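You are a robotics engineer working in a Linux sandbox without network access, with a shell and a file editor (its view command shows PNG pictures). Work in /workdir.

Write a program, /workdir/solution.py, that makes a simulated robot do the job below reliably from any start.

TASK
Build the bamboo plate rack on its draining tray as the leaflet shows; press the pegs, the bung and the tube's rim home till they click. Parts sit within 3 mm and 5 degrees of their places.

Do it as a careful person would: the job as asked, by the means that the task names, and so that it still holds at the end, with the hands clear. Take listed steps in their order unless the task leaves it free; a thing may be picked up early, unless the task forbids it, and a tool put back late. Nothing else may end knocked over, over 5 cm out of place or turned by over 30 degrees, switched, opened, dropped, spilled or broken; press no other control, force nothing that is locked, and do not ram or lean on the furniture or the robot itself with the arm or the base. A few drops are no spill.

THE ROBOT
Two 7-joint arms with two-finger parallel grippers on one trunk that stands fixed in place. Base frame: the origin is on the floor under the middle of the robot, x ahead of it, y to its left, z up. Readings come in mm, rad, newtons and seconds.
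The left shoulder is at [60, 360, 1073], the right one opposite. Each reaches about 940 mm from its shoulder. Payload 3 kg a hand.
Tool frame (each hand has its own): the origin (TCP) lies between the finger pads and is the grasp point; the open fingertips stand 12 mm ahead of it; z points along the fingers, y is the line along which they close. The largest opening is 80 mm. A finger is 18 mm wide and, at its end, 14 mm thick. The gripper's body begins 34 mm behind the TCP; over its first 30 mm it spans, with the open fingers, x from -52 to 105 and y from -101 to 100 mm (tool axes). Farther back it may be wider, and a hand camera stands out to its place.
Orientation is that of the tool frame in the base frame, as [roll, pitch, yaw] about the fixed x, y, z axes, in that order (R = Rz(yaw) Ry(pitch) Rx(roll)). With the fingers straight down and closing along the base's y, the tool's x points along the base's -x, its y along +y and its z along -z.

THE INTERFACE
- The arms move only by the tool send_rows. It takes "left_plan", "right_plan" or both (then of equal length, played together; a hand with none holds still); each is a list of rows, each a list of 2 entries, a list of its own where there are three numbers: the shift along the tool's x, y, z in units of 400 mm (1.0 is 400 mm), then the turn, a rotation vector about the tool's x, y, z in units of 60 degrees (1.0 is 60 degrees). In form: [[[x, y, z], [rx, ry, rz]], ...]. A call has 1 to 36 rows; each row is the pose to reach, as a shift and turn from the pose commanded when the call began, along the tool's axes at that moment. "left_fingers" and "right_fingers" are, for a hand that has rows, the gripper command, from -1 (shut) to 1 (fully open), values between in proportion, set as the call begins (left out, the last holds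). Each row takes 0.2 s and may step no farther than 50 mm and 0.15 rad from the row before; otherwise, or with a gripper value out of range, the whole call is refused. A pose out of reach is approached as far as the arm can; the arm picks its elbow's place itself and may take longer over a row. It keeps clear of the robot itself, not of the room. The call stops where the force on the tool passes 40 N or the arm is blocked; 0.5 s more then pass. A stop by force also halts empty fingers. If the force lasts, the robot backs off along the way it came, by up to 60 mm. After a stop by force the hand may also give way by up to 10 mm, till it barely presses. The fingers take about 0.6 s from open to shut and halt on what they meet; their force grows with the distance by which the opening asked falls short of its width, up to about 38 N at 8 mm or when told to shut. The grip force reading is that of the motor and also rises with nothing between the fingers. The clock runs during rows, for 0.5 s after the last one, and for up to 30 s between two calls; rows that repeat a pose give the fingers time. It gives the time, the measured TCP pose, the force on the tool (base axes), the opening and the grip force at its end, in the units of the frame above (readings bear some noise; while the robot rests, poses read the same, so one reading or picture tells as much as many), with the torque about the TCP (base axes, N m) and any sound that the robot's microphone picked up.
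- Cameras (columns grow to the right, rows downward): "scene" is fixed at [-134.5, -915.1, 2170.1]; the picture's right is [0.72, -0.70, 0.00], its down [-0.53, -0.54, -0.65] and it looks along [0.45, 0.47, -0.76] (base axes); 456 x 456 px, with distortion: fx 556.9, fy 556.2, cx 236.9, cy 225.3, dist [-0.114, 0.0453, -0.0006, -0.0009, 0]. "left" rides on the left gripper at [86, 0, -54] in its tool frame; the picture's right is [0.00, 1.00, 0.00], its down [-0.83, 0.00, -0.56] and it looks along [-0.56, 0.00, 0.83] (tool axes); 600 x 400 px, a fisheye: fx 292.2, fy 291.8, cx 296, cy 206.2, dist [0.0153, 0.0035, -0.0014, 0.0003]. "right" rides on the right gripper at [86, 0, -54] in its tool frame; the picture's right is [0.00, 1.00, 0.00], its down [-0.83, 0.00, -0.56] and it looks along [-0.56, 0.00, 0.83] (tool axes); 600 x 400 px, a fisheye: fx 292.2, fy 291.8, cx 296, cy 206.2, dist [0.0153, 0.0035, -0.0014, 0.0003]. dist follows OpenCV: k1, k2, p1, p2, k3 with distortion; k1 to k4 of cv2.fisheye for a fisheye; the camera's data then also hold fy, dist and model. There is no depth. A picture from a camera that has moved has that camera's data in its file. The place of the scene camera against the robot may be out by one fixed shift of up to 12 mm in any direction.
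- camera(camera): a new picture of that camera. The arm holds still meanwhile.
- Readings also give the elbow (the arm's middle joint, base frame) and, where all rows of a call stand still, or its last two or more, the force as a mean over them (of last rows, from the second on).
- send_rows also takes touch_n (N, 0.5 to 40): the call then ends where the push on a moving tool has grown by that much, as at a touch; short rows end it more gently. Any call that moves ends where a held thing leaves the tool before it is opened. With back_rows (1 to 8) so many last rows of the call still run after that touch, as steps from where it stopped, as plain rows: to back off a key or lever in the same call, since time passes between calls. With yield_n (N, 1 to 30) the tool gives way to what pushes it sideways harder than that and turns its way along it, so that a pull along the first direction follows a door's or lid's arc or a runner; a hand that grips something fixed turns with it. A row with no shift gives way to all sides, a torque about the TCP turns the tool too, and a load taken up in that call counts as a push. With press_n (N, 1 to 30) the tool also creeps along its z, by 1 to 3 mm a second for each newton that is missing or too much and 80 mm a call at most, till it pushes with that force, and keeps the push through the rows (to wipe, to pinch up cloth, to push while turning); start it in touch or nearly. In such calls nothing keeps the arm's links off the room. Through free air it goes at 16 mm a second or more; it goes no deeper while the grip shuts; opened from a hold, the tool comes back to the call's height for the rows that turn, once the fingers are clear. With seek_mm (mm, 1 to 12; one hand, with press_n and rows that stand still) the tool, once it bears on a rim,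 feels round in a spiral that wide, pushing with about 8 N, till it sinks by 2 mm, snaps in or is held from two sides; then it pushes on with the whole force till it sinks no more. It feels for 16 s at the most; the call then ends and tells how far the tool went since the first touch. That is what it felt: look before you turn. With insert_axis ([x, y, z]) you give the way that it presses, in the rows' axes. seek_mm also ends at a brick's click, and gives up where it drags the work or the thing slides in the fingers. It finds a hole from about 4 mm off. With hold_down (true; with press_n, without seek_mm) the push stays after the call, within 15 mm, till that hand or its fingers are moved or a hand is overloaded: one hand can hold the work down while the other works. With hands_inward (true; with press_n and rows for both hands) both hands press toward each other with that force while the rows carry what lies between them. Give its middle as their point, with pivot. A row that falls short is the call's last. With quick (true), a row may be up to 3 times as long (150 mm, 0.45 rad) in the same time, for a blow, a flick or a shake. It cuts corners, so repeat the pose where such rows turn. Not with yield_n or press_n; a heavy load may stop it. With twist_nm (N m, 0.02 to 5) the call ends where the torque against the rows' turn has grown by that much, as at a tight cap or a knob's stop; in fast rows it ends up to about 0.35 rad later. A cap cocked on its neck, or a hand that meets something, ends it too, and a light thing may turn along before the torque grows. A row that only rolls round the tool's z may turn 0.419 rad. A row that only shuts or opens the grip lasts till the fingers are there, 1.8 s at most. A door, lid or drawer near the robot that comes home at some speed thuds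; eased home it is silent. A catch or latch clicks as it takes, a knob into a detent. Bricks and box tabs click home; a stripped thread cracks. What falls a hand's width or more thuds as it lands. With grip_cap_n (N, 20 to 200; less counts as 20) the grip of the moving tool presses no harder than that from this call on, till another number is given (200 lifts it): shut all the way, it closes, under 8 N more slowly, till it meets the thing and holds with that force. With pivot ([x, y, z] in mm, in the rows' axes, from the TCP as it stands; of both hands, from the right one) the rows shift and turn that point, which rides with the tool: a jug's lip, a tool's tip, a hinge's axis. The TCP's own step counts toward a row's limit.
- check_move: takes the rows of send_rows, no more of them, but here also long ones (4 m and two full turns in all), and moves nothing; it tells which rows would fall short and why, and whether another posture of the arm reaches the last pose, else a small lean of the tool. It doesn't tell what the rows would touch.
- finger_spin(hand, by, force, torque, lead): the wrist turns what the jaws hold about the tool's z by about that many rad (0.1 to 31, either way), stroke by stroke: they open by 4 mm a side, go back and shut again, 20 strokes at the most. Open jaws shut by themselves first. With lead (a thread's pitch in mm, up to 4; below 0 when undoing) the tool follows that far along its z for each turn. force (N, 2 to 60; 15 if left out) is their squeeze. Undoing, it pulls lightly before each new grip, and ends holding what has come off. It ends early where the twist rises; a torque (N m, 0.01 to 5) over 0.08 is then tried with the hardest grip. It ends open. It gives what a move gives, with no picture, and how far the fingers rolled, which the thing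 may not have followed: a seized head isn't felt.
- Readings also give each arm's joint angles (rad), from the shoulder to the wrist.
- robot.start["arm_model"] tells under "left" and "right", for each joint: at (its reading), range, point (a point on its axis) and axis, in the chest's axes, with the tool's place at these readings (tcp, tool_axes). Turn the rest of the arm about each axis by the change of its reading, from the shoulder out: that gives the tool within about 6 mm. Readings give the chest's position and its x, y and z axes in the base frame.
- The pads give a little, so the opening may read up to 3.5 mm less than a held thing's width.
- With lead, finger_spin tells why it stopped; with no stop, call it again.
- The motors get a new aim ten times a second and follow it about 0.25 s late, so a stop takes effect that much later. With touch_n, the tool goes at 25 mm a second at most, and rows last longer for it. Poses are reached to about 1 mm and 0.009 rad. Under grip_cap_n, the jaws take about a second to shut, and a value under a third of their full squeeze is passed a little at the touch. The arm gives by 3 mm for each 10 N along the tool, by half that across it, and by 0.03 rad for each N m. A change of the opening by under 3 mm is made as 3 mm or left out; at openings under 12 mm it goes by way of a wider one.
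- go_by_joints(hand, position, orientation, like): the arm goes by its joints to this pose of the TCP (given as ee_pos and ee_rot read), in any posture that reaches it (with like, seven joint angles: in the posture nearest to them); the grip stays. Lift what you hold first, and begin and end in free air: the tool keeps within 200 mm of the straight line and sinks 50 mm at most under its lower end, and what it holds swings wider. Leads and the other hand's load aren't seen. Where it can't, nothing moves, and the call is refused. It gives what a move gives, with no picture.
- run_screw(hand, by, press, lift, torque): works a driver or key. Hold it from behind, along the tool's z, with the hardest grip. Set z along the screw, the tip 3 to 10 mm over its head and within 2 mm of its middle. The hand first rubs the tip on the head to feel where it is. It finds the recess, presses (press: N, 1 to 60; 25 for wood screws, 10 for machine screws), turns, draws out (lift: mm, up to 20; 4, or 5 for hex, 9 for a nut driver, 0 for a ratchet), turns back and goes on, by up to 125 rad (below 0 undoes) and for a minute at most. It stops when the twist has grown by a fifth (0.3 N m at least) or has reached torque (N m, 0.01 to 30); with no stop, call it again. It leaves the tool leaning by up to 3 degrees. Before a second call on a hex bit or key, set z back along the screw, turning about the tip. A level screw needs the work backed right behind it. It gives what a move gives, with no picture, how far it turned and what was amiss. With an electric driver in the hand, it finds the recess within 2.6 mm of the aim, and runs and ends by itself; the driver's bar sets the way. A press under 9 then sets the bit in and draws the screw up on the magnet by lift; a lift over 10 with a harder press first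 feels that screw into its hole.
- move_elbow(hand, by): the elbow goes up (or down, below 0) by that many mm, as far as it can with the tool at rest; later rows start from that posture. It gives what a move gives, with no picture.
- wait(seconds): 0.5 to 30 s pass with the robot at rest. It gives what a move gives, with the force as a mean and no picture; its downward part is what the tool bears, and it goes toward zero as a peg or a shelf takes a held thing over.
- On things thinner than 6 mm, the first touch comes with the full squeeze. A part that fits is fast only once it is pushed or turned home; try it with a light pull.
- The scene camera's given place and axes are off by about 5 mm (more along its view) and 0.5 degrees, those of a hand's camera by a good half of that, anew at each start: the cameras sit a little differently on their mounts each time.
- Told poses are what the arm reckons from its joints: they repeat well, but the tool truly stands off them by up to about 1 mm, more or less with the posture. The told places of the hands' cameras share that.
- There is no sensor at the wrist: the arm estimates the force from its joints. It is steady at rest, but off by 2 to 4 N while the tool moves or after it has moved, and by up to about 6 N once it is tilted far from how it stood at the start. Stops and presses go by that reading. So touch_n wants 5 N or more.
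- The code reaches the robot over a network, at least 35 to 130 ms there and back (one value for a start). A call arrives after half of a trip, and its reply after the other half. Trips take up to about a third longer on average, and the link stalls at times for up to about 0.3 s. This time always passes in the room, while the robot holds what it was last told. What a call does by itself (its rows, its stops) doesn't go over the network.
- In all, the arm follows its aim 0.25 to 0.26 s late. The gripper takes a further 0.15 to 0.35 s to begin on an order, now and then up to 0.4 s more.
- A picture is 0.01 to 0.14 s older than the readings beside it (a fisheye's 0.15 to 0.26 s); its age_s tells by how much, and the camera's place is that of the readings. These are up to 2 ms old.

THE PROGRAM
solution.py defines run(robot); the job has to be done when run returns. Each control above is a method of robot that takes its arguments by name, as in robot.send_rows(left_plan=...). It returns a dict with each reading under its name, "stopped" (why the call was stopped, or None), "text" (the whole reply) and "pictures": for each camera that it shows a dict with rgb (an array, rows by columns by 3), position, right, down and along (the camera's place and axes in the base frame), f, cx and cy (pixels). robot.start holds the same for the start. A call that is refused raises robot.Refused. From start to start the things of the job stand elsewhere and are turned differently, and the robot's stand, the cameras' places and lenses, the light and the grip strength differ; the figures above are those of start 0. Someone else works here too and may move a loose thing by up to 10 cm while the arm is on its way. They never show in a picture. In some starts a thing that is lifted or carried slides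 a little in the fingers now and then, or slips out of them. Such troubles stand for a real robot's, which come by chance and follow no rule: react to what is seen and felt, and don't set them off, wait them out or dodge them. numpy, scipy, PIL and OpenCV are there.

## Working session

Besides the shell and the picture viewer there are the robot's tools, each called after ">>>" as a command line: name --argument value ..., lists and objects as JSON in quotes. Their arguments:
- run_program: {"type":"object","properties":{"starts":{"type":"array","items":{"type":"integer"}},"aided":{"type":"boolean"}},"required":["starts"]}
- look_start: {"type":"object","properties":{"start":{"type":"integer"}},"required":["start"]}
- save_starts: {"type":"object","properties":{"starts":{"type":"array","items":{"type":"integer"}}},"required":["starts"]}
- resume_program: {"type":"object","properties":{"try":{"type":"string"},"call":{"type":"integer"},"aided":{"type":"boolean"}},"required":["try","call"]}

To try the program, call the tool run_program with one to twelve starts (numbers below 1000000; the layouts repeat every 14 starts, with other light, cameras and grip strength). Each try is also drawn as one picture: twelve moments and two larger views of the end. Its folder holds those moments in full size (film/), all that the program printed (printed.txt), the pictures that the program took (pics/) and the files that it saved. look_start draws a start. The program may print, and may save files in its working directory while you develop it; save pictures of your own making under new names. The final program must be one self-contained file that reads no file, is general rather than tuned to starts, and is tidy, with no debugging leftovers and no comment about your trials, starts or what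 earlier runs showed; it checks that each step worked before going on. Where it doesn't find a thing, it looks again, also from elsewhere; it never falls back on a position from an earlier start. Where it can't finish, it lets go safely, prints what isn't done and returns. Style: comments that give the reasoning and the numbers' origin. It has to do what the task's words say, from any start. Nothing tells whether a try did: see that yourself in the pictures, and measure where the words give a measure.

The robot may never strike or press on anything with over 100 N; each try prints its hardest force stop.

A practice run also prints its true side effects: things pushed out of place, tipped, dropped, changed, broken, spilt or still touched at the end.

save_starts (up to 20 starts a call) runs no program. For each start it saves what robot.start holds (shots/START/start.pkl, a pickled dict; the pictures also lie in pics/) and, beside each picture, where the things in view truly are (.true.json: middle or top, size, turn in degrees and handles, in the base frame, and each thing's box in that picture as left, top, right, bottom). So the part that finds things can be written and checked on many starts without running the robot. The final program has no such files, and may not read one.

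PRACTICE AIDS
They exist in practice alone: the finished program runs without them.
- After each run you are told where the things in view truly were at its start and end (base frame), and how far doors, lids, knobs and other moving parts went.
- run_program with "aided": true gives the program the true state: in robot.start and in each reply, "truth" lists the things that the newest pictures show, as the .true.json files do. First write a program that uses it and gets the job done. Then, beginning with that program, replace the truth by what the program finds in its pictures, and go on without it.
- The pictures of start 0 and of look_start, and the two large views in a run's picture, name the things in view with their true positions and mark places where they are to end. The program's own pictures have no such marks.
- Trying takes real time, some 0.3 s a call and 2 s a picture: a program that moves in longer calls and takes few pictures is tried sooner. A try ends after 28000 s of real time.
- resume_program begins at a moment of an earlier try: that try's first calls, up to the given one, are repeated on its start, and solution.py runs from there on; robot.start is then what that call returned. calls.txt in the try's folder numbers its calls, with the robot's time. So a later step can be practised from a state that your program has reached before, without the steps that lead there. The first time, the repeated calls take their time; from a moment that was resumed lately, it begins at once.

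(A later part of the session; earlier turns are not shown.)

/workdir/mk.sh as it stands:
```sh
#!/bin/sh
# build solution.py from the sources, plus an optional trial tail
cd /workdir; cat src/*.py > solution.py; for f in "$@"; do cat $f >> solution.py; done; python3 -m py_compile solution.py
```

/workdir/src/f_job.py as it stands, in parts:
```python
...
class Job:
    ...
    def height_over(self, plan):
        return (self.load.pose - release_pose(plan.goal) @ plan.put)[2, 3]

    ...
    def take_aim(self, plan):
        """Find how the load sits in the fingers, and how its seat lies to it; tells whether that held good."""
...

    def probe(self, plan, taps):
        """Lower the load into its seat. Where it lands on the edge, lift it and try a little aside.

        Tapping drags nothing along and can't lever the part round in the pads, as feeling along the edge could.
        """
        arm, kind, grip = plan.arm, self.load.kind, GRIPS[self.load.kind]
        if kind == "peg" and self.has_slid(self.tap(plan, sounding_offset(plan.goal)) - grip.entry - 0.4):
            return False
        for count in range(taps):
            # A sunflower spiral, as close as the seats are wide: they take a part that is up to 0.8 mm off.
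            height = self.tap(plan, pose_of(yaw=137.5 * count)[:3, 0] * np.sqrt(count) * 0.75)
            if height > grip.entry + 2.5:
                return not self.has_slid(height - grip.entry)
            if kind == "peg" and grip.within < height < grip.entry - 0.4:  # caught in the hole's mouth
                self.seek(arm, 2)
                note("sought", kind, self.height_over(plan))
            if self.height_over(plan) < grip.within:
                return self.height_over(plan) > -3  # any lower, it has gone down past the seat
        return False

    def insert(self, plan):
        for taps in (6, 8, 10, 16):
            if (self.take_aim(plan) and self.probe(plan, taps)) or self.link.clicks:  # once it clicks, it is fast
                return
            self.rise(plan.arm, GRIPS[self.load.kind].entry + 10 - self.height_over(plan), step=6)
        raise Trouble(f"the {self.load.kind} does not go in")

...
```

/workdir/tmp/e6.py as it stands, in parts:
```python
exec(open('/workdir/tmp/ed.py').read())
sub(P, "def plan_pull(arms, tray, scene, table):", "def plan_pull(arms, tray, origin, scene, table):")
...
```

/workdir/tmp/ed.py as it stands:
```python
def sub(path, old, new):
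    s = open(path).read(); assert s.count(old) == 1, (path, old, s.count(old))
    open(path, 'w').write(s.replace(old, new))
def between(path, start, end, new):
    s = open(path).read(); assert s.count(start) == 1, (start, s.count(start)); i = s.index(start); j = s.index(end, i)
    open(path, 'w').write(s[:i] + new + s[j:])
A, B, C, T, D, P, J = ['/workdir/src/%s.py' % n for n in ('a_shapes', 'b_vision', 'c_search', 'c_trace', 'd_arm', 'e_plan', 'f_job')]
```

```bash
cd /workdir && ./lg 048_start86 200 | grep -v "view\|  #\|^ #" | awk '/plan foot/{n++} n==1' | cut -c1-170 | awk '/^tap/{printf "%s@%s,%s ", $3,$(NF-1),$NF; next} {print ""; print}' | grep -v '^$' | tr -d '[]'; ./lg 048_start88 200 | grep -v "view\|  #\|^ #" | awk '/plan foot/{n++} /plan rail/{n=0} n==2' | cut -c1-170 | awk '/^tap/{printf "%s@%s,%s ", $3,$(NF-1),$NF; next} {print ""; print}' | grep -v '^$' | tr -d '[]'; ./lg 048_start83 200 | grep -v "view\|  #\|^ #" | awk '/plan sieve/{n++} n==1' | cut -c1-170 | awk '/^tap/{printf "%s@%s,%s ", $3,$(NF-1),$NF; next} {print ""; print}' | grep -v '^$' | tr -d '[]'; sed -n 1,30p src/e_plan.py
```

```text
plan foot left 0.38 -104.41 0. -0.  -181.02 -0. -6.  0. 0. 20. 764.23 64.63 755.5  -0. 0. 1. True
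 fits foot ((0.97 126.82))
refit foot True (0.65 0.07 -0.  0. -0. -0.23) pic51
gripped 19.20 (0.18 0.34 0.1  -0.03 -0.11 0.07)
 fits tray ((0.94 51.67))
refit tray True (-0.01 -1.27 0.  -0. 0. -0.23) pic56
 fits foot ((0.89 75.38))
held foot 0.89 (-1.79 0.41 -0.91 0.02 0.13 -0.04) pic56
sight foot (-0.06 0.05 -0.4  0.06 -0.09 0.01) (0.11 -0. 0.  0. 0. -0.05) (0.91 77.81) (0.96 50.67) pic56
6.48@0.82,-0.23 6.78@0.22,-0.23 6.38@0.38,-2.07 6.56@1.56,0.77 6.48@-0.8,-0.79 6.58@2.06,-1.19 
 fits tray ((0.93 52.72))
refit tray True (0. 0.35 0.  -0. 0. -0.35) pic72
 fits foot ((0.87 76.61))
held foot 0.87 (-2.02 0.69 -0.95 -0.03 0.42 -0.1 ) pic72
sight foot (-0.14 0.08 -0.21 -0.01 -0.04 -0.03) (0.01 0. 0.  0. 0. 0.05) (0.88 78.62) (0.96 50.74) pic72
6.47@0.75,-0.58 6.37@0.4, 6.36@0.38,-0.42 6.36@1.39,1.18 6.45@-0.8,-0.94 6.45@2.7,-1.24 6.48@-0.45,1.24 6.36@-0.49,-2.88 
 fits tray ((0.94 51.84))
refit tray True (-0.01 -0.24 0.  -0. 0. -0.08) pic92
 fits foot ((0.91 73.06))
held foot 0.91 (-2.22 0.4 -0.83 -0.05 0.64 -0.08) pic92
sight foot (-0.18 0.05 -0.2  -0.04 -0.03 -0.02) (0.02 0. 0.  0. 0. 0.04) (0.90 73.67) (0.94 52.15) pic92
6.36@-0.11,-0.73 6.66@0.35,-0.28 6.46@-1.8, 6.56@1.04,0.52 6.36@-0.8, 6.36@2.68,-1.99 4.87@0.21,2.08 5.97@-1.7, 6.19@0.6, 6.37@-1.31,-0.14 
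 fits tray ((0.96 50.12))
refit tray True (-0.01 -0.1 0.  -0. 0. -0.15) pic116
 fits foot ((0.92 74.48))
held foot 0.92 (-1.93 0.24 -0.64 -0.05 0.79 -0.13) pic116
sight foot (-0.13 0.03 -0.18 -0.06 -0.01 -0.02) (0.01 0.01 0.  0. 0. 0.04) (0.93 74.49) (0.96 50.13) pic116
6.16@0.16,0.11 5.96@0.1,-0.17 5.97@0.76,-1.17 6.37@1.16,0.07 6.06@-0.77,-0.35 6.06@2.67,-0.81 2.78@-0.26,2.14 6.17@-0.49,-1.61 5.85@2.56,1.13 5.85@-1.64,0.34 5.84@2.32,-1.95 0.07@1.83,2.19 
 fits tray ((0.97 118.58))
refit tray True (-1.75 1.25 0.  -0. 0. 0.14) pic144
placed foot 0.94 (0.11 -0.27 -0.53 0.06 0.25 0. ) 0.93 pic144
pressed foot 8 0.39 0
pressed foot 8 0.65 0
plan foot left 0.16 -183.38 20. -0.  -88.86 20. 0.  15. -0. 22.35 661.94 -65.23 755.5  -0. -0. 1. True
 fits foot ((0.89 114.39))
refit foot True (-1.45 0.25 0.  -0. -0. 0.01) pic89
gripped 19.20 (0.29 0.06 -0.26 0.07 0.28 0.06)
 fits tray ((0.99 107.06))
refit tray True (0.76 -0.97 0.  -0. 0. 0.04) pic95
 fits foot ((0.83 54.07))
held foot 0.83 (0.6 -0.05 -0.48 -0.02 0.12 0.05) pic95
sight foot (0.05 -0.02 -0.08 -0.03 0.01 0.01) (0.01 0.03 -0.  -0. 0. -0.) (0.81 54.98) (0.97 105.06) pic95
4.20@-0.21,-1.02 3.74@-0.12,0.28 3.84@0.27,-1.22 3.74@1.34,0.58 3.74@-1.4,-0.72 3.84@1.56,-1.12 
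 fits tray ((0.98 106.10))
refit tray True (-1.18 0.37 0.  -0. 0. 0.12) pic111
 fits foot ((0.79 56.39) (0.71 52.00) (0.80 54.81) (0.32 50.00) (0.33 62.22) (0.76 56.41) (0.39 53.98) (0.76 58.37) (0.56 54.00) (0.45 65.82) (0.22 57.39) (0.44 59.91) (0
held foot 0.79 (0.2 -0.18 0.01 -0.09 -0.5 -0.01) pic111
sight foot (0.03 -0. -0.09 -0.14 -0.07 -0.02) (0.02 0.02 0.  -0. -0. -0.01) (0.79 56.41) (0.95 106.10) pic111
4.30@0.83,-0.44 3.91@1.3, 4.08@0.33,-1.45 4.15@1.6, 4.55@-0.6, 3.88@2.09,-1.34 4.27@-0.02,1.31 3.35@-2.6, 
 fits tray ((0.97 104.20))
refit tray True (0.78 -0.38 0.  -0. 0. -0.12) pic131
 fits foot ((0.75 56.44) (0.78 50.00) (0.81 54.81))
held foot 0.81 (2.75 -0.41 -2.58 -0. -4.36 0.17) pic131
sight foot (0.03 -0.11 -0.27 0.05 0.25 0.12) (0.01 0.02 0.  0. -0. -0.01) (0.81 56.69) (0.96 109.20) pic131
1.00@0.66,-0.18 
 fits tray ((0.94 168.24))
refit tray True (-0.11 0.26 -0.  0. -0. -0.01) pic137
placed foot 0.95 (-0.27 -0.56 -0.31 -0.09 -0.3 -0.25) 0.85 pic137
pressed foot 8 0.69 0
pressed foot 8 1.00 0
plan sieve right 0.05 75.01 0. -0.  76.68 -0.01 -0.  0. 0. 16. 781.94 -124.5 747.99 0. 0. 1. True
 fits sieve ((0.97 49.83))
refit sieve True (-1.83 -3.04 -0.  -0. 0. -0.) pic367
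gripped 52.50 (-0.2 -0.4 0.6 0.03 -0.11 0.15)
 fits tray ((0.98 116.03))
refit tray True (-1.55 1.46 -0.  0. -0. 0.2) pic373
 fits sieve ((0.39 57.89))
held sieve 0.39 (-0.33 0.31 -0.16 0.14 -0.02 -0. ) pic373
sight sieve (-0.52 -0.37 -0.03 0.02 0.05 0. ) (-0.01 -0.18 0.  0. -0. -0.04) (0.38 57.99) (0.96 116.06) pic373
sight sieve (0.23 -0.32 -0.01 0.03 0.03 -0. ) (-0.04 0.29 0.  -0. -0. 0.) (0.42 59.16) (0.95 117.55) pic376
2.40@0.36,-0.79 2.89@0.03,0.56 1.99@-1., 2.19@1.23,0.66 2.39@-0.57,-0.85 2.10@1.73,-1.04 
 fits tray ((0.98 118.22))
refit tray True (-0.67 0.12 0.  0. -0. 0.04) pic391
 fits sieve ((0.35 52.96))
held sieve 0.35 (-1.15 1.18 1.04 0.3 0.01 -0. ) pic391
sight sieve (-0.38 1.66 0.05 0.32 -0.03 0. ) (0. -0.29 -0.  0. -0. -0.02) (0.33 53.75) (0.96 119.83) pic391
sight sieve (0.87 0.06 0.01 0.1 -0.1 -0. ) (-0.08 0.17 0.  -0. -0. 0.02) (0.43 58.05) (0.94 118.33) pic394
2.00@0.45,-0.33 2.09@0.16,0.72 1.99@-1.1, 2.09@1.79,1.44 2.19@-1.02,-0.37 3.09@1.59,-0.56 1.89@0.31,1.82 1.99@-0.18,-1.36 
 fits tray ((0.98 114.50))
refit tray True (-0.18 -1.14 0.  0. -0. -0.28) pic413
 fits sieve ((0.25 54.96))
held sieve 0.25 (0.4 0.41 0.73 0.16 -0.07 -0. ) pic413
sight sieve (0.23 0.77 0.05 0.13 -0.05 0. ) (-0.04 -0.27 -0.  0. -0. -0.03) (0.24 56.91) (0.96 115.06) pic413
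sight sieve (0.39 0.52 0.02 0.17 -0.02 -0. ) (0.01 0.18 0.  -0. -0. 0.02) (0.43 57.10) (0.94 119.78) pic416
2.14@0.74,0.21 1.93@0.3,0.92 2.23@0.58,-1.13 2.13@1.08,1.17 2.33@-0.6, 1.84@1.69,0.13 2.43@-0.01,1.19 2.13@-0.11,-1.81 2.14@2.69,1.03 4.63@-2.08,1.44 
 fits tray ((0.98 119.09))
refit tray True (-0.17 0.63 0.  0. -0. 0.1) pic439
 fits sieve ((0.32 54.83))
held sieve 0.32 (-0.64 0.89 0.95 0.23 0. -0. ) pic439
sight sieve (0.48 0.72 0.04 0.15 -0.08 -0. ) (-0.07 -0.24 -0.  0. -0. -0.04) (0.25 54.92) (0.96 117.64) pic439
sight sieve (0.29 0.91 0.03 0.24 0.01 -0. ) (-0.3 0.22 0.  0. -0. -0.03) (0.44 57.91) (0.95 118.41) pic442
2.03@0.7,0.27 2.13@0.08,0.18 2.13@0.57,-1.02 1.83@1.86,1.37 1.83@-0.52,-0.24 3.13@1.93,-0.43 2.33@0.56,2.07 2.02@-0.77,-1.85 2.23@1.87,1.26 2.03@0.7, 3.93@1.12,-1.63 2.53@0.69,2.38 1.83@-1.61,-1.18 4.02@3.85,0.47 2.22@-0.7,1.7 2.02@-0.41,-1.82 
TROUBLE the sieve does not go in
 fits sieve ((0.94 31.50))
held sieve 0.94 (1.47 0.4 -0.99 -0.13 -0.08 -0. ) pic478
down sieve -0.09 (0.17 -0.2 -0.09 -0.17 -0.24 -0. )
 trace sieve 0.99 620.82 -478.31 745.8  0.05 0.06 1. 
 fits sieve ((0.91 156.26) (0.93 162.56) (0.92 157.45) (0.90 152.69) (0.89 167.96) (0.88 157.70) (0.88 157.52))
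 fits sieve ((0.91 154.70) (0.74 156.86) (0.91 155.09) (0.91 154.62))
 votes (1.30 1.01 1.24 0.89)
found sieve ((sieve True)) 620.76 -478.22 744.5  -0. 0. 1. pic490


# ----------------------------------------------------------------------------
# Planning: which hand takes a part, and how, so that it can also put it down.
# ----------------------------------------------------------------------------

# width: across the jaws; play: how much wider they open on the way in and out; tip: of the fingers above the part's
# underside; period: the turn after which it fits its seat again; entry: how far it sinks into the seat before release;
# within: a height over that place that it gets under only inside the seat, past any bevel or step at the edge.
Grip = namedtuple("Grip", "width play tip period entry within")
GRIPS = {
    "foot": Grip(20.0, 18.0, 8.0, 180, BRACKET_TOP - TRAY_FLOOR, 2.3),
    "rail": Grip(22.0, 20.0, 6.0, 180, FOOT_HEIGHT - FOOT_NOTCH_FLOOR + RAIL_NOTCH, 4.5),
    "peg": Grip(13.0, 8.0, 50.0, 15, TENON, 8.4),
    "bung": Grip(21.0, 17.0, 9.5, 15, BUNG_STEM, 4.5),
    "sieve": Grip(54.0, 14.0, 4.0, 15, 3.0, 1.8),
    "tube": Grip(54.0, 18.0, 80.0, 15, SOCKET_TOP - TRAY_FLOOR - SIEVE_HEIGHT, 4.5),
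    "rim": Grip(59.6, 14.4, 2.0, 180, RIM_SKIRT, 5.0),
}
# The fingers don't fit into the socket beside the sieve, so it sinks the rest of the way by itself.
SIEVE_FALL = SOCKET_TOP - TRAY_FLOOR - GRIPS["sieve"].entry
TILTS = (0.0, 20.0, 27.0, 34.0, 40.0, 45.0, 50.0)
MOST_TILT = 53.0  # beyond it the hand's body meets the table
LOOK_HEIGHT = 45.0  # of the tool above a grasp, for the picture before it
DETOUR = 2.0  # the cost of putting a part down on the way and taking it anew

# hold: the tool in the part's frame; pick and put: how the part leans in the jaws, from how it lay and from its goal.
Plan = namedtuple("Plan", "cost arm hold width pick goal put")
NO_PLAN = Plan(np.inf, *[None] * 6)
```

```bash
cd /workdir && cat > tmp/t_e.py <<'E'
import glob,re,numpy as np
for f in sorted(glob.glob('runs/04[0-9]*/log.txt')):
    if 'call' in f: continue
    L=open(f).read().splitlines(); out=[]
    for i,l in enumerate(L):
        w=re.sub(r'[\[\]()]',' ',l).split()
        if l.startswith('plan sieve'): plan=w; n=0
        if l.startswith('gripped') : g=w; gz=re.sub(r'[\[\]]',' ',L[i-1][L[i-1].index(' p[')+2:]).split()[2]
        if l.startswith('tap sieve'):
            n+=1
            if n>2: continue
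            z=re.sub(r'[\[\]]',' ',L[i-1][L[i-1].index(' p[')+2:]).split()
            if n==1: out.append('| %s t%s r%s g%s'%(plan[2][0],plan[8][:4],plan[9][:3],gz))
            out.append('h%s z%s F%s%s'%(w[2],z[2],z[6],'' if 'TOUCH' in L[i-1] else ' NOTOUCH'))
    if out: print(f[14:16],' '.join(out))
E
python3 tmp/t_e.py | awk '$3=="r"||$3=="l"' | sort -k4,4 | cut -c1-130
```

```text
51 | r t-0. r-0. g757.2 h-1.22 z775.5 F2.
88 | r t-0. r-0. g756. h-0.22 z775.3 F-0.7
71 | r t-0.0 r0.0 g755.7 h1.18 z776.4 F1.5
83 | r t-0.0 r-0. g755.4 h2.40 z777.3 F1.8 h2.89 z777.8 F1.8 | r t20. r0.0 g758.3 h1.22 z779. F2.4
57 | r t0. r0. g756.3 h0.11 z775.9 F1.6
61 | r t0. r0. g755.9 h-0.12 z775.3 F0.
65 | r t0. r-0. g755.8 h0.26 z775.6 F0.8
74 | r t0. r-0. g756.5 h3.00 z779. F0.1 h2.11 z778.1 F-0.3
77 | r t0. r0. g755.6 h0.16 z775.3 F5.7 NOTOUCH
86 | r t0. r0. g756.1 h1.90 z777.5 F8. NOTOUCH h1.69 z777.3 F1.9
87 | r t0. r-0. g756. h-0.25 z775.2 F0.6
89 | r t0. r0. g755.7 h0.79 z776. F1.3
58 | r t0.01 r-0. g756.4 h0.58 z776.5 F-2.1
60 | r t0.01 r0. g756. h1.99 z777.5 F-0.2 h-0.14 z775.4 F0.4
69 | r t0.01 r-0. g756.2 h-1.11 z774.6 F4.6 NOTOUCH
72 | r t0.01 r0.0 g756.4 h-0.32 z775.6 F5. NOTOUCH
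73 | r t0.01 r-0. g756.2 h0.98 z776.7 F2.2
75 | r t0.01 r0.0 g756.3 h0.87 z776.7 F1.1
79 | r t0.01 r0.0 g756.5 h-0.42 z775.6 F1.
85 | r t0.01 r0. g755.7 h0.69 z775.9 F0.4
64 | r t19.9 r0. g758.5 h-0.56 z777.4 F0.8
66 | r t19.9 r0. g757.9 h0.71 z778.1 F0.1
76 | l t19.9 r-0. g758.2 h-0.80 z776.9 F1.8
50 | r t20. r0. g757.9 h0.81 z778.2 F-0.7
54 | l t20. r0.0 g758.6 h-0.31 z777.8 F4.5 NOTOUCH
62 | l t20. r-0. g758.2 h0.44 z778.1 F0.5
63 | r t20. r0. g758.6 h-1.07 z777. F1.7
67 | r t20. r0. g758. h-0.43 z777.1 F2.7
78 | r t20. r0. g758.7 h-0.60 z777.6 F0.8
80 | r t20. r0.0 g758.3 h-0.60 z777.2 F6.1 NOTOUCH
90 | l t20. r0.0 g758.5 h-0.42 z777.6 F6.7 NOTOUCH
52 | r t20.0 r0. g758. h2.85 z780.4 F0.8 h3.16 z780.7 F0.8
59 | r t20.0 r-0. g758.4 h0.52 z778.4 F0.8
81 | r t20.0 r-0. g758.7 h-0.37 z777.8 F-0.1
55 | r t27. r-0. g759. h0.10 z778.6 F0.8
82 | l t27. r0.0 g758.7 h0.78 z779. F3.4
56 | r t45. r-0. g759.3 h-1.99 z776.8 F4.4 NOTOUCH
70 | r t45. r0. g759.2 h-0.31 z778.4 F7.7 NOTOUCH
84 | r t45.0 r0. g758.7 h3.50 z781.7 F0.9 h3.52 z781.7 F-0.1
```

```bash
cd /workdir && cat > tmp/e1.py <<'E'
exec(open('tmp/ed.py').read())
sub(J,'''    def probe(self, plan, taps):''','''    def probe(self, plan, taps, leeway):''')
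sub(J,'''            if self.height_over(plan) < grip.within:
                return''','''            if self.height_over(plan) < grip.within + leeway:
                return''')
sub(J,'''        for taps in (6, 8, 10, 16):
            if (self.take_aim(plan) and self.probe(plan, taps)) or self.link.clicks:  # once it clicks, it is fast
                return
''','''        # The tool stands up to 1 mm off its told height, so later rounds are content with a little less depth.
        for taps, leeway in ((6, 0), (8, 0.6), (10, 0.6), (16, 0.6)):
            if (self.take_aim(plan) and self.probe(plan, taps, leeway)) or self.link.clicks:  # a click: it is fast
                return
''')
E
python3 tmp/e1.py && ./mk.sh tmp/log.py
```

```text
(no output)
```

>>> run_program --starts '[91,92,93,94,95,96,97,98,99,100,101,102]'

```text
start 91: the program ran to its end; ended at 1036 s after 446 calls; force stops 0; side effects: none; picture: runs/049_start91/film.png
truly, at the start (base frame, mm): draining tray middle [788.0, -101.0, 751.0], turned -80.0 degrees; rack foot middle [735.0, 116.0, 752.0], turned 1.0 degrees; rack rail middle [760.0, 245.0, 751.0], turned 0.0 degrees; rack foot middle [669.0, 165.0, 752.0], turned -177.0 degrees; rack rail middle [781.0, 371.0, 751.0], turned 30.0 degrees; drain sieve middle [631.0, -367.0, 744.0], turned 140.0 degrees; chopstick tube middle [576.0, -459.0, 792.0], turned -38.0 degrees; rack peg middle [735.0, -370.0, 784.0], turned -81.0 degrees; rack peg middle [778.0, -363.0, 784.0], turned -81.0 degrees; rack peg middle [822.0, -356.0, 784.0], turned -81.0 degrees; rack peg middle [865.0, -349.0, 784.0], turned -81.0 degrees; rack peg middle [908.0, -342.0, 784.0], turned -81.0 degrees; rack peg middle [742.0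, -413.0, 784.0], turned -81.0 degrees; rack peg middle [785.0, -406.0, 784.0], turned -81.0 degrees; rack peg middle [829.0, -399.0, 784.0], turned -81.0 degrees; rack peg middle [872.0, -392.0, 784.0], turned -81.0 degrees
truly, at the end (base frame, mm): draining tray middle [790.0, -100.0, 751.0], turned -80.0 degrees; rack foot middle [765.0, 31.0, 756.0], turned 11.0 degrees; rack rail middle [745.0, -70.0, 765.0], turned -79.0 degrees; rack foot middle [801.0, -157.0, 756.0], turned -169.0 degrees; rack rail middle [820.0, -56.0, 765.0], turned 101.0 degrees; chopstick tube middle [846.0, -213.0, 805.0], turned -42.0 degrees; rack peg middle [834.0, -127.0, 804.0], turned -50.0 degrees; rack peg middle [827.0, -91.0, 804.0], turned -79.0 degrees; rack peg middle [821.0, -56.0, 804.0], turned 11.0 degrees; rack peg middle [814.0, -20.0, 804.0], turned -34.0 degrees; rack peg middle [807.0, 15.0, 804.0], turned -64.0 degrees; rack peg middle [732.0, 0.0, 804.0], turned -79.0 degrees; rack peg middle [739.0, -35.0, 804.0], turned -95.0 degrees; rack peg middle [745.0, -70.0, 804.0], turned -95.0 degrees; rack peg middle [752.0, -106.0, 804.0], turned 71.0 degrees; rack peg middle [759.0, -142.0, 804.0], turned 55.0 degrees
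The rack is built.

start 92: the program ran to its end; ended at 961 s after 417 calls; force stops 0; side effects: none; picture: runs/049_start92/film.png
truly, at the start (base frame, mm): draining tray middle [758.0, 36.0, 751.0], turned -91.0 degrees; rack foot middle [849.0, 274.0, 752.0], turned -6.0 degrees; rack rail middle [786.0, 376.0, 751.0], turned 1.0 degrees; rack foot middle [650.0, 332.0, 752.0], turned -4.0 degrees; rack rail middle [703.0, 469.0, 751.0], turned 17.0 degrees; drain sieve middle [699.0, -350.0, 744.0], turned -119.0 degrees; chopstick tube middle [819.0, -418.0, 792.0], turned 54.0 degrees; rack peg middle [672.0, -173.0, 784.0], turned -90.0 degrees; rack peg middle [716.0, -173.0, 784.0], turned -90.0 degrees; rack peg middle [760.0, -173.0, 784.0], turned -90.0 degrees; rack peg middle [804.0, -173.0, 784.0], turned -90.0 degrees; rack peg middle [848.0, -173.0, 784.0], turned -90.0 degrees; rack peg middle [672.0, -217.0, 784.0], turned -90.0 degrees; rack peg middle [716.0, -217.0, 784.0], turned -90.0 degrees; rack peg middle [760.0, -217.0, 784.0], turned -90.0 degrees; rack peg middle [804.0, -217.0, 784.0], turned -90.0 degrees
truly, at the end (base frame, mm): draining tray middle [761.0, 34.0, 751.0], turned -91.0 degrees; rack foot middle [760.0, -24.0, 756.0], turned -1.0 degrees; rack rail middle [800.0, 71.0, 765.0], turned -91.0 degrees; rack foot middle [764.0, 168.0, 756.0], turned -1.0 degrees; rack rail middle [723.0, 73.0, 765.0], turned -91.0 degrees; chopstick tube middle [792.0, -88.0, 805.0], turned 52.0 degrees; rack peg middle [801.0, 143.0, 804.0], turned -76.0 degrees; rack peg middle [801.0, 107.0, 804.0], turned -1.0 degrees; rack peg middle [800.0, 71.0, 804.0], turned -1.0 degrees; rack peg middle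 [799.0, 35.0, 804.0], turned -46.0 degrees; rack peg middle [798.0, -1.0, 804.0], turned -47.0 degrees; rack peg middle [725.0, 145.0, 804.0], turned -61.0 degrees; rack peg middle [724.0, 109.0, 804.0], turned 14.0 degrees; rack peg middle [723.0, 73.0, 804.0], turned -76.0 degrees; rack peg middle [723.0, 37.0, 804.0], turned -76.0 degrees; rack peg middle [722.0, 1.0, 804.0], turned -106.0 degrees
The rack is built.

start 93: the program ran to its end; ended at 1203 s after 525 calls; force stops 0; side effects: none; picture: runs/049_start93/film.png
truly, at the start (base frame, mm): draining tray middle [744.0, -44.0, 751.0], turned 99.0 degrees; rack foot middle [699.0, 420.0, 752.0], turned 114.0 degrees; rack rail middle [678.0, 245.0, 751.0], turned 0.0 degrees; rack foot middle [829.0, 173.0, 752.0], turned 2.0 degrees; rack rail middle [762.0, 289.0, 751.0], turned 3.0 degrees; drain sieve middle [570.0, -227.0, 744.0], turned -149.0 degrees; chopstick tube middle [929.0, -390.0, 792.0], turned -138.0 degrees; rack peg middle [631.0, -323.0, 784.0], turned -97.0 degrees; rack peg middle [675.0, -328.0, 784.0], turned -97.0 degrees; rack peg middle [718.0, -334.0, 784.0], turned -97.0 degrees; rack peg middle [762.0, -340.0, 784.0], turned -97.0 degrees; rack peg middle [806.0, -345.0, 784.0], turned -97.0 degrees; rack peg middle [625.0, -366.0, 784.0], turned -97.0 degrees; rack peg middle [669.0, -372.0, 784.0], turned -97.0 degrees; rack peg middle [713.0, -378.0, 784.0], turned -97.0 degrees; rack peg middle [756.0, -383.0, 784.0], turned -97.0 degrees
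truly, at the end (base frame, mm): draining tray middle [744.0, -41.0, 751.0], turned 98.0 degrees; rack foot middle [735.0, 16.0, 756.0], turned -171.0 degrees; rack rail middle [711.0, -85.0, 765.0], turned -82.0 degrees; rack foot middle [763.0, -174.0, 756.0], turned 9.0 degrees; rack rail middle [787.0, -73.0, 765.0], turned -82.0 degrees; chopstick tube middle [693.0, 74.0, 805.0], turned -146.0 degrees; rack peg middle [776.0, -2.0, 804.0], turned 133.0 degrees; rack peg middle [781.0, -37.0, 804.0], turned -97.0 degrees; rack peg middle [786.0, -73.0, 804.0], turned -96.0 degrees; rack peg middle [792.0, -108.0, 804.0], turned -96.0 degrees; rack peg middle [797.0, -144.0, 804.0], turned -97.0 degrees; rack peg middle [701.0, -13.0, 804.0], turned -97.0 degrees; rack peg middle [706.0, -49.0, 804.0], turned -96.0 degrees; rack peg middle [711.0, -85.0, 804.0], turned -96.0 degrees; rack peg middle [717.0, -120.0, 804.0], turned -97.0 degrees; rack peg middle [722.0, -156.0, 804.0], turned -97.0 degrees
The rack is built.

start 94: the program ran to its end; ended at 934 s after 420 calls; force stops 0; side effects: none; picture: runs/049_start94/film.png
truly, at the start (base frame, mm): draining tray middle [788.0, 2.0, 751.0], turned -78.0 degrees; rack foot middle [774.0, 240.0, 752.0], turned 3.0 degrees; rack rail middle [690.0, 491.0, 751.0], turned -17.0 degrees; rack foot middle [615.0, 227.0, 752.0], turned -80.0 degrees; rack rail middle [820.0, 343.0, 751.0], turned 170.0 degrees; drain sieve middle [603.0, -461.0, 744.0], turned 57.0 degrees; chopstick tube middle [844.0, -416.0, 792.0], turned -60.0 degrees; rack peg middle [636.0, -227.0, 784.0], turned -92.0 degrees; rack peg middle [680.0, -228.0, 784.0], turned -92.0 degrees; rack peg middle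 [724.0, -230.0, 784.0], turned -92.0 degrees; rack peg middle [768.0, -231.0, 784.0], turned -92.0 degrees; rack peg middle [812.0, -232.0, 784.0], turned -92.0 degrees; rack peg middle [635.0, -271.0, 784.0], turned -92.0 degrees; rack peg middle [679.0, -272.0, 784.0], turned -92.0 degrees; rack peg middle [723.0, -274.0, 784.0], turned -92.0 degrees; rack peg middle [767.0, -275.0, 784.0], turned -92.0 degrees
truly, at the end (base frame, mm): draining tray middle [754.0, 1.0, 751.0], turned -78.0 degrees; rack foot middle [724.0, 132.0, 756.0], turned 12.0 degrees; rack rail middle [782.0, 46.0, 765.0], turned -78.0 degrees; rack foot middle [766.0, -56.0, 756.0], turned -168.0 degrees; rack rail middle [708.0, 29.0, 765.0], turned 102.0 degrees; drain sieve middle [814.0, -111.0, 748.0], turned 70.0 degrees; chopstick tube middle [813.0, -111.0, 805.0], turned -63.0 degrees; rack peg middle [766.0, 117.0, 804.0], turned -63.0 degrees; rack peg middle [774.0, 81.0, 804.0], turned 13.0 degrees; rack peg middle [782.0, 46.0, 804.0], turned -3.0 degrees; rack peg middle [790.0, 11.0, 804.0], turned -2.0 degrees; rack peg middle [797.0, -24.0, 804.0], turned -78.0 degrees; rack peg middle [723.0, -41.0, 804.0], turned -92.0 degrees; rack peg middle [716.0, -6.0, 804.0], turned -92.0 degrees; rack peg middle [708.0, 30.0, 804.0], turned -93.0 degrees; rack peg middle [700.0, 65.0, 804.0], turned -92.0 degrees
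The rack is built.

start 95: the program ran to its end; ended at 1071 s after 469 calls; force stops 0; side effects: none; picture: runs/049_start95/film.png
truly, at the start (base frame, mm): draining tray middle [766.0, -76.0, 751.0], turned 174.0 degrees; rack foot middle [650.0, 157.0, 752.0], turned 53.0 degrees; rack rail middle [841.0, 336.0, 751.0], turned -177.0 degrees; rack foot middle [809.0, 220.0, 752.0], turned -33.0 degrees; rack rail middle [674.0, 420.0, 751.0], turned 15.0 degrees; drain sieve middle [684.0, -437.0, 744.0], turned 36.0 degrees; chopstick tube middle [771.0, -439.0, 792.0], turned -71.0 degrees; rack peg middle [610.0, -285.0, 784.0], turned -74.0 degrees; rack peg middle [652.0, -273.0, 784.0], turned -74.0 degrees; rack peg middle [694.0, -261.0, 784.0], turned -74.0 degrees; rack peg middle [737.0, -249.0, 784.0], turned -74.0 degrees; rack peg middle [779.0, -237.0, 784.0], turned -74.0 degrees; rack peg middle [622.0, -328.0, 784.0], turned -74.0 degrees; rack peg middle [664.0, -316.0, 784.0], turned -74.0 degrees; rack peg middle [706.0, -303.0, 784.0], turned -74.0 degrees; rack peg middle [749.0, -291.0, 784.0], turned -74.0 degrees
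truly, at the end (base frame, mm): draining tray middle [723.0, -89.0, 751.0], turned 174.0 degrees; rack foot middle [856.0, -102.0, 756.0], turned 84.0 degrees; rack rail middle [765.0, -55.0, 765.0], turned 174.0 degrees; rack foot middle [665.0, -82.0, 756.0], turned -96.0 degrees; rack rail middle [757.0, -129.0, 765.0], turned 174.0 degrees; chopstick tube middle [598.0, -111.0, 805.0], turned -70.0 degrees; rack peg middle [828.0, -137.0, 804.0], turned -81.0 degrees; rack peg middle [800.0, -58.0, 804.0], turned -81.0 degrees; rack peg middle [765.0, -54.0, 804.0], turned -81.0 degrees; rack peg middle [729.0, -51.0, 804.0], turned -81.0 degrees; rack peg middle [693.0, -47.0, 804.0], turned -80.0 degrees; rack peg middle [837.0, -62.0, 804.0], turned -51.0 degrees; rack peg middle [792.0, -133.0, 804.0], turned -81.0 degrees; rack peg middle [757.0, -129.0, 804.0], turned -80.0 degrees; rack peg middle [721.0, -126.0, 804.0], turned -81.0 degrees; rack peg middle [685.0, -122.0, 804.0], turned -81.0 degrees
The rack is built.

start 96: the program ran to its end; ended at 1234 s after 526 calls; force stops 0; side effects: none; picture: runs/049_start96/film.png
truly, at the start (base frame, mm): draining tray middle [764.0, 93.0, 751.0], turned -8.0 degrees; rack foot middle [636.0, 330.0, 752.0], turned -16.0 degrees; rack rail middle [816.0, 408.0, 751.0], turned -177.0 degrees; rack foot middle [876.0, 313.0, 752.0], turned 165.0 degrees; rack rail middle [797.0, 484.0, 751.0], turned 15.0 degrees; drain sieve middle [921.0, -418.0, 744.0], turned -144.0 degrees; chopstick tube middle [957.0, -329.0, 792.0], turned 111.0 degrees; rack peg middle [670.0, -199.0, 784.0], turned -92.0 degrees; rack peg middle [714.0, -201.0, 784.0], turned -92.0 degrees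; rack peg middle [758.0, -203.0, 784.0], turned -92.0 degrees; rack peg middle [802.0, -204.0, 784.0], turned -92.0 degrees; rack peg middle [845.0, -206.0, 784.0], turned -92.0 degrees; rack peg middle [668.0, -243.0, 784.0], turned -92.0 degrees; rack peg middle [712.0, -245.0, 784.0], turned -92.0 degrees; rack peg middle [756.0, -247.0, 784.0], turned -92.0 degrees; rack peg middle [800.0, -248.0, 784.0], turned -92.0 degrees
truly, at the end (base frame, mm): draining tray middle [732.0, 99.0, 751.0], turned -9.0 degrees; rack foot middle [599.0, 122.0, 756.0], turned -99.0 degrees; rack rail middle [699.0, 144.0, 765.0], turned 171.0 degrees; rack foot middle [788.0, 91.0, 756.0], turned 81.0 degrees; rack rail middle [687.0, 69.0, 765.0], turned -9.0 degrees; chopstick tube middle [858.0, 113.0, 805.0], turned 103.0 degrees; rack peg middle [770.0, 132.0, 804.0], turned -69.0 degrees; rack peg middle [735.0, 138.0, 804.0], turned -24.0 degrees; rack peg middle [699.0, 144.0, 804.0], turned -69.0 degrees; rack peg middle [664.0, 150.0, 804.0], turned -84.0 degrees; rack peg middle [628.0, 156.0, 804.0], turned -99.0 degrees; rack peg middle [616.0, 80.0, 804.0], turned -84.0 degrees; rack peg middle [652.0, 75.0, 804.0], turned -99.0 degrees; rack peg middle [687.0, 69.0, 805.0], turned -99.0 degrees; rack peg middle [723.0, 63.0, 804.0], turned -70.0 degrees; rack peg middle [758.0, 57.0, 804.0], turned -69.0 degrees
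The rack is built.

start 97: the program ran to its end; ended at 991 s after 423 calls; force stops 0; side effects: none; picture: runs/049_start97/film.png
truly, at the start (base frame, mm): draining tray middle [747.0, -4.0, 751.0], turned -88.0 degrees; rack foot middle [750.0, 208.0, 752.0], turned 10.0 degrees; rack rail middle [821.0, 347.0, 751.0], turned -5.0 degrees; rack foot middle [875.0, 280.0, 752.0], turned 7.0 degrees; rack rail middle [674.0, 502.0, 751.0], turned 146.0 degrees; drain sieve middle [586.0, -444.0, 744.0], turned -50.0 degrees; chopstick tube middle [769.0, -429.0, 792.0], turned -165.0 degrees; rack peg middle [685.0, -287.0, 784.0], turned -76.0 degrees; rack peg middle [728.0, -276.0, 784.0], turned -76.0 degrees; rack peg middle [771.0, -266.0, 784.0], turned -76.0 degrees; rack peg middle [813.0, -255.0, 784.0], turned -76.0 degrees; rack peg middle [856.0, -245.0, 784.0], turned -76.0 degrees; rack peg middle [696.0, -330.0, 784.0], turned -76.0 degrees; rack peg middle [738.0, -319.0, 784.0], turned -76.0 degrees; rack peg middle [781.0, -309.0, 784.0], turned -76.0 degrees; rack peg middle [824.0, -298.0, 784.0], turned -76.0 degrees
truly, at the end (base frame, mm): draining tray middle [747.0, -2.0, 751.0], turned -88.0 degrees; rack foot middle [743.0, 132.0, 756.0], turned 2.0 degrees; rack rail middle [707.0, 34.0, 765.0], turned -88.0 degrees; rack foot middle [749.0, -60.0, 756.0], turned 2.0 degrees; rack rail middle [784.0, 37.0, 765.0], turned 92.0 degrees; drain sieve middle [785.0, -123.0, 748.0], turned -51.0 degrees; chopstick tube middle [784.0, -123.0, 805.0], turned -161.0 degrees; rack peg middle [786.0, -35.0, 804.0], turned 3.0 degrees; rack peg middle [785.0, 1.0, 804.0], turned -28.0 degrees; rack peg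 middle [784.0, 37.0, 804.0], turned -43.0 degrees; rack peg middle [782.0, 73.0, 804.0], turned -43.0 degrees; rack peg middle [781.0, 109.0, 804.0], turned -43.0 degrees; rack peg middle [705.0, 106.0, 804.0], turned -73.0 degrees; rack peg middle [706.0, 70.0, 804.0], turned -73.0 degrees; rack peg middle [707.0, 34.0, 804.0], turned -74.0 degrees; rack peg middle [709.0, -2.0, 804.0], turned -58.0 degrees
The rack is built.

start 98: the program ran to its end; ended at 976 s after 426 calls; force stops 0; side effects: none; picture: runs/049_start98/film.png
truly, at the start (base frame, mm): draining tray middle [781.0, -101.0, 751.0], turned -109.0 degrees; rack foot middle [652.0, 159.0, 752.0], turned -179.0 degrees; rack rail middle [743.0, 415.0, 751.0], turned 12.0 degrees; rack foot middle [771.0, 211.0, 752.0], turned 169.0 degrees; rack rail middle [684.0, 320.0, 751.0], turned -165.0 degrees; drain sieve middle [923.0, -425.0, 744.0], turned 175.0 degrees; chopstick tube middle [851.0, -526.0, 792.0], turned 49.0 degrees; rack peg middle [651.0, -349.0, 784.0], turned -82.0 degrees; rack peg middle [694.0, -343.0, 784.0], turned -82.0 degrees; rack peg middle [738.0, -336.0, 784.0], turned -82.0 degrees; rack peg middle [781.0, -330.0, 784.0], turned -82.0 degrees; rack peg middle [825.0, -323.0, 784.0], turned -82.0 degrees; rack peg middle [657.0, -393.0, 784.0], turned -82.0 degrees; rack peg middle [701.0, -386.0, 784.0], turned -82.0 degrees; rack peg middle [744.0, -380.0, 784.0], turned -82.0 degrees; rack peg middle [788.0, -373.0, 784.0], turned -82.0 degrees
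truly, at the end (base frame, mm): draining tray middle [781.0, -100.0, 751.0], turned -109.0 degrees; rack foot middle [823.0, 27.0, 756.0], turned 161.0 degrees; rack rail middle [756.0, -52.0, 765.0], turned -109.0 degrees; rack foot middle [762.0, -155.0, 756.0], turned 161.0 degrees; rack rail middle [829.0, -76.0, 765.0], turned -109.0 degrees; drain sieve middle [775.0, -226.0, 748.0], turned -39.0 degrees; chopstick tube middle [774.0, -226.0, 805.0], turned 45.0 degrees; rack peg middle [852.0, -8.0, 804.0], turned -4.0 degrees; rack peg middle [840.0, -42.0, 804.0], turned -49.0 degrees; rack peg middle [829.0, -76.0, 804.0], turned -64.0 degrees; rack peg middle [745.0, -86.0, 804.0], turned -78.0 degrees; rack peg middle [733.0, -120.0, 804.0], turned -78.0 degrees; rack peg middle [779.0, 17.0, 804.0], turned -78.0 degrees; rack peg middle [768.0, -18.0, 804.0], turned -79.0 degrees; rack peg middle [756.0, -52.0, 804.0], turned -79.0 degrees; rack peg middle [818.0, -110.0, 804.0], turned -78.0 degrees
The rack is built.

start 99: the program ran to its end; ended at 1415 s after 595 calls; force stops 0; side effects: none; picture: runs/049_start99/film.png
truly, at the start (base frame, mm): draining tray middle [749.0, -100.0, 751.0], turned -88.0 degrees; rack foot middle [597.0, 28.0, 752.0], turned -105.0 degrees; rack rail middle [793.0, 184.0, 751.0], turned -8.0 degrees; rack foot middle [735.0, 126.0, 752.0], turned 2.0 degrees; rack rail middle [888.0, 377.0, 751.0], turned -147.0 degrees; drain sieve middle [562.0, -290.0, 744.0], turned -8.0 degrees; chopstick tube middle [705.0, -525.0, 792.0], turned -17.0 degrees; rack peg middle [684.0, -311.0, 784.0], turned -95.0 degrees; rack peg middle [728.0, -315.0, 784.0], turned -95.0 degrees;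 rack peg middle [772.0, -318.0, 784.0], turned -95.0 degrees; rack peg middle [816.0, -322.0, 784.0], turned -95.0 degrees; rack peg middle [860.0, -326.0, 784.0], turned -95.0 degrees; rack peg middle [681.0, -355.0, 784.0], turned -95.0 degrees; rack peg middle [725.0, -359.0, 784.0], turned -95.0 degrees; rack peg middle [769.0, -362.0, 784.0], turned -95.0 degrees; rack peg middle [812.0, -366.0, 784.0], turned -95.0 degrees
truly, at the end (base frame, mm): draining tray middle [753.0, -100.0, 751.0], turned -88.0 degrees; rack foot middle [754.0, -157.0, 756.0], turned -178.0 degrees; rack rail middle [790.0, -60.0, 765.0], turned -88.0 degrees; rack foot middle [748.0, 35.0, 756.0], turned 2.0 degrees; rack rail middle [713.0, -62.0, 765.0], turned 92.0 degrees; drain sieve middle [741.0, -215.0, 759.0], turned -2.0 degrees; chopstick tube middle [705.0, -525.0, 792.0], turned -17.0 degrees; rack peg middle [787.0, 12.0, 804.0], turned -59.0 degrees; rack peg middle [788.0, -24.0, 804.0], turned -103.0 degrees; rack peg middle [713.0, -62.0, 804.0], turned -88.0 degrees; rack peg middle [712.0, -27.0, 804.0], turned 137.0 degrees; rack peg middle [792.0, -132.0, 804.0], turned 61.0 degrees; rack peg middle [716.0, -134.0, 804.0], turned -88.0 degrees; rack peg middle [714.0, -99.0, 804.0], turned -88.0 degrees; rack peg middle [790.0, -60.0, 804.0], turned -103.0 degrees; rack peg middle [791.0, -96.0, 804.0], turned -104.0 degrees
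Not finished: the sieve is nowhere to be seen.
Still to be fitted: 1 x tube, 1 x rim, 1 x sieve

start 100: the program ran to its end; ended at 988 s after 435 calls; force stops 0; side effects: none; picture: runs/049_start100/film.png
truly, at the start (base frame, mm): draining tray middle [762.0, -68.0, 751.0], turned -91.0 degrees; rack foot middle [601.0, 42.0, 752.0], turned -105.0 degrees; rack rail middle [754.0, 314.0, 751.0], turned 0.0 degrees; rack foot middle [833.0, 207.0, 752.0], turned 55.0 degrees; rack rail middle [731.0, 464.0, 751.0], turned -19.0 degrees; drain sieve middle [580.0, -150.0, 744.0], turned 30.0 degrees; chopstick tube middle [629.0, -369.0, 792.0], turned -37.0 degrees; rack peg middle [740.0, -285.0, 784.0], turned -91.0 degrees; rack peg middle [784.0, -285.0, 784.0], turned -91.0 degrees; rack peg middle [828.0, -286.0, 784.0], turned -91.0 degrees; rack peg middle [872.0, -287.0, 784.0], turned -91.0 degrees; rack peg middle [916.0, -287.0, 784.0], turned -91.0 degrees; rack peg middle [739.0, -328.0, 784.0], turned -91.0 degrees; rack peg middle [783.0, -329.0, 784.0], turned -91.0 degrees; rack peg middle [827.0, -330.0, 784.0], turned -91.0 degrees; rack peg middle [871.0, -331.0, 784.0], turned -91.0 degrees
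truly, at the end (base frame, mm): draining tray middle [762.0, -67.0, 751.0], turned -92.0 degrees; rack foot middle [766.0, 67.0, 756.0], turned 178.0 degrees; rack rail middle [725.0, -28.0, 765.0], turned -91.0 degrees; rack foot middle [761.0, -125.0, 756.0], turned -2.0 degrees; rack rail middle [801.0, -31.0, 765.0], turned -91.0 degrees; drain sieve middle [793.0, -189.0, 748.0], turned 33.0 degrees; chopstick tube middle [792.0, -190.0, 805.0], turned -37.0 degrees; rack peg middle [803.0, 41.0, 804.0], turned -2.0 degrees; rack peg middle [802.0, 5.0, 804.0], turned -32.0 degrees; rack peg middle [801.0, -31.0, 804.0], turned -47.0 degrees; rack peg middle [800.0, -67.0, 804.0], turned -121.0 degrees; rack peg middle [799.0, -103.0, 804.0], turned 44.0 degrees; rack peg middle [727.0, 44.0, 804.0], turned -92.0 degrees; rack peg middle [727.0, 8.0, 804.0], turned -77.0 degrees; rack peg middle [726.0, -28.0, 804.0], turned -77.0 degrees; rack peg middle [725.0, -64.0, 804.0], turned 44.0 degrees
The rack is built.

start 101: the program ran to its end; ended at 997 s after 428 calls; force stops 0; side effects: none; picture: runs/049_start101/film.png
truly, at the start (base frame, mm): draining tray middle [761.0, -61.0, 751.0], turned -87.0 degrees; rack foot middle [853.0, 146.0, 752.0], turned -173.0 degrees; rack rail middle [821.0, 428.0, 751.0], turned 162.0 degrees; rack foot middle [707.0, 293.0, 752.0], turned 1.0 degrees; rack rail middle [921.0, 244.0, 751.0], turned 11.0 degrees; drain sieve middle [638.0, -488.0, 744.0], turned 161.0 degrees; chopstick tube middle [882.0, -451.0, 792.0], turned -58.0 degrees; rack peg middle [649.0, -273.0, 784.0], turned -106.0 degrees; rack peg middle [691.0, -286.0, 784.0], turned -106.0 degrees; rack peg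 middle [734.0, -298.0, 784.0], turned -106.0 degrees; rack peg middle [776.0, -311.0, 784.0], turned -106.0 degrees; rack peg middle [818.0, -323.0, 784.0], turned -106.0 degrees; rack peg middle [637.0, -316.0, 784.0], turned -106.0 degrees; rack peg middle [679.0, -328.0, 784.0], turned -106.0 degrees; rack peg middle [721.0, -341.0, 784.0], turned -106.0 degrees; rack peg middle [763.0, -353.0, 784.0], turned -106.0 degrees
truly, at the end (base frame, mm): draining tray middle [762.0, -61.0, 751.0], turned -87.0 degrees; rack foot middle [764.0, -119.0, 756.0], turned -177.0 degrees; rack rail middle [798.0, -21.0, 765.0], turned 93.0 degrees; rack foot middle [755.0, 73.0, 756.0], turned 3.0 degrees; rack rail middle [722.0, -26.0, 765.0], turned -87.0 degrees; drain sieve middle [802.0, -180.0, 748.0], turned 164.0 degrees; chopstick tube middle [802.0, -181.0, 805.0], turned -56.0 degrees; rack peg middle [801.0, -93.0, 804.0], turned -43.0 degrees; rack peg middle [799.0, -57.0, 804.0], turned -102.0 degrees; rack peg middle [722.0, -25.0, 804.0], turned -102.0 degrees; rack peg middle [723.0, -61.0, 804.0], turned -102.0 degrees; rack peg middle [725.0, -97.0, 804.0], turned -103.0 degrees; rack peg middle [718.0, 47.0, 804.0], turned -102.0 degrees; rack peg middle [720.0, 11.0, 804.0], turned -102.0 degrees; rack peg middle [798.0, -21.0, 804.0], turned 168.0 degrees; rack peg middle [796.0, 15.0, 804.0], turned 153.0 degrees
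The rack is built.

start 102: the program ran to its end; ended at 1069 s after 455 calls; force stops 0; side effects: none; picture: runs/049_start102/film.png
truly, at the start (base frame, mm): draining tray middle [763.0, -51.0, 751.0], turned -179.0 degrees; rack foot middle [832.0, 93.0, 752.0], turned -3.0 degrees; rack rail middle [760.0, 245.0, 751.0], turned 0.0 degrees; rack foot middle [609.0, 151.0, 752.0], turned 151.0 degrees; rack rail middle [711.0, 373.0, 751.0], turned 135.0 degrees; drain sieve middle [583.0, -537.0, 744.0], turned -25.0 degrees; chopstick tube middle [892.0, -231.0, 792.0], turned -20.0 degrees; rack peg middle [717.0, -385.0, 784.0], turned -68.0 degrees; rack peg middle [758.0, -368.0, 784.0], turned -68.0 degrees; rack peg middle [799.0, -352.0, 784.0], turned -68.0 degrees; rack peg middle [839.0, -335.0, 784.0], turned -68.0 degrees; rack peg middle [880.0, -318.0, 784.0], turned -68.0 degrees; rack peg middle [734.0, -426.0, 784.0], turned -68.0 degrees; rack peg middle [775.0, -409.0, 784.0], turned -68.0 degrees; rack peg middle [816.0, -392.0, 784.0], turned -68.0 degrees; rack peg middle [856.0, -376.0, 784.0], turned -68.0 degrees
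truly, at the end (base frame, mm): draining tray middle [716.0, -63.0, 751.0], turned -179.0 degrees; rack foot middle [658.0, -63.0, 756.0], turned 91.0 degrees; rack rail middle [753.0, -24.0, 765.0], turned 1.0 degrees; rack foot middle [849.0, -61.0, 756.0], turned -89.0 degrees; rack rail middle [754.0, -100.0, 765.0], turned 1.0 degrees; chopstick tube middle [593.0, -98.0, 805.0], turned -21.0 degrees; rack peg middle [682.0, -101.0, 804.0], turned -75.0 degrees; rack peg middle [717.0, -24.0, 804.0], turned -74.0 degrees; rack peg middle [753.0, -23.0, 804.0], turned -74.0 degrees; rack peg middle [790.0, -100.0, 804.0], turned -105.0 degrees; rack peg middle [825.0, -23.0, 804.0], turned -105.0 degrees; rack peg middle [681.0, -24.0, 804.0], turned -44.0 degrees; rack peg middle [717.0, -100.0, 804.0], turned -75.0 degrees; rack peg middle [754.0, -100.0, 804.0], turned -75.0 degrees; rack peg middle [789.0, -23.0, 804.0], turned -30.0 degrees; rack peg middle [826.0, -99.0, 804.0], turned -60.0 degrees
The rack is built.
```

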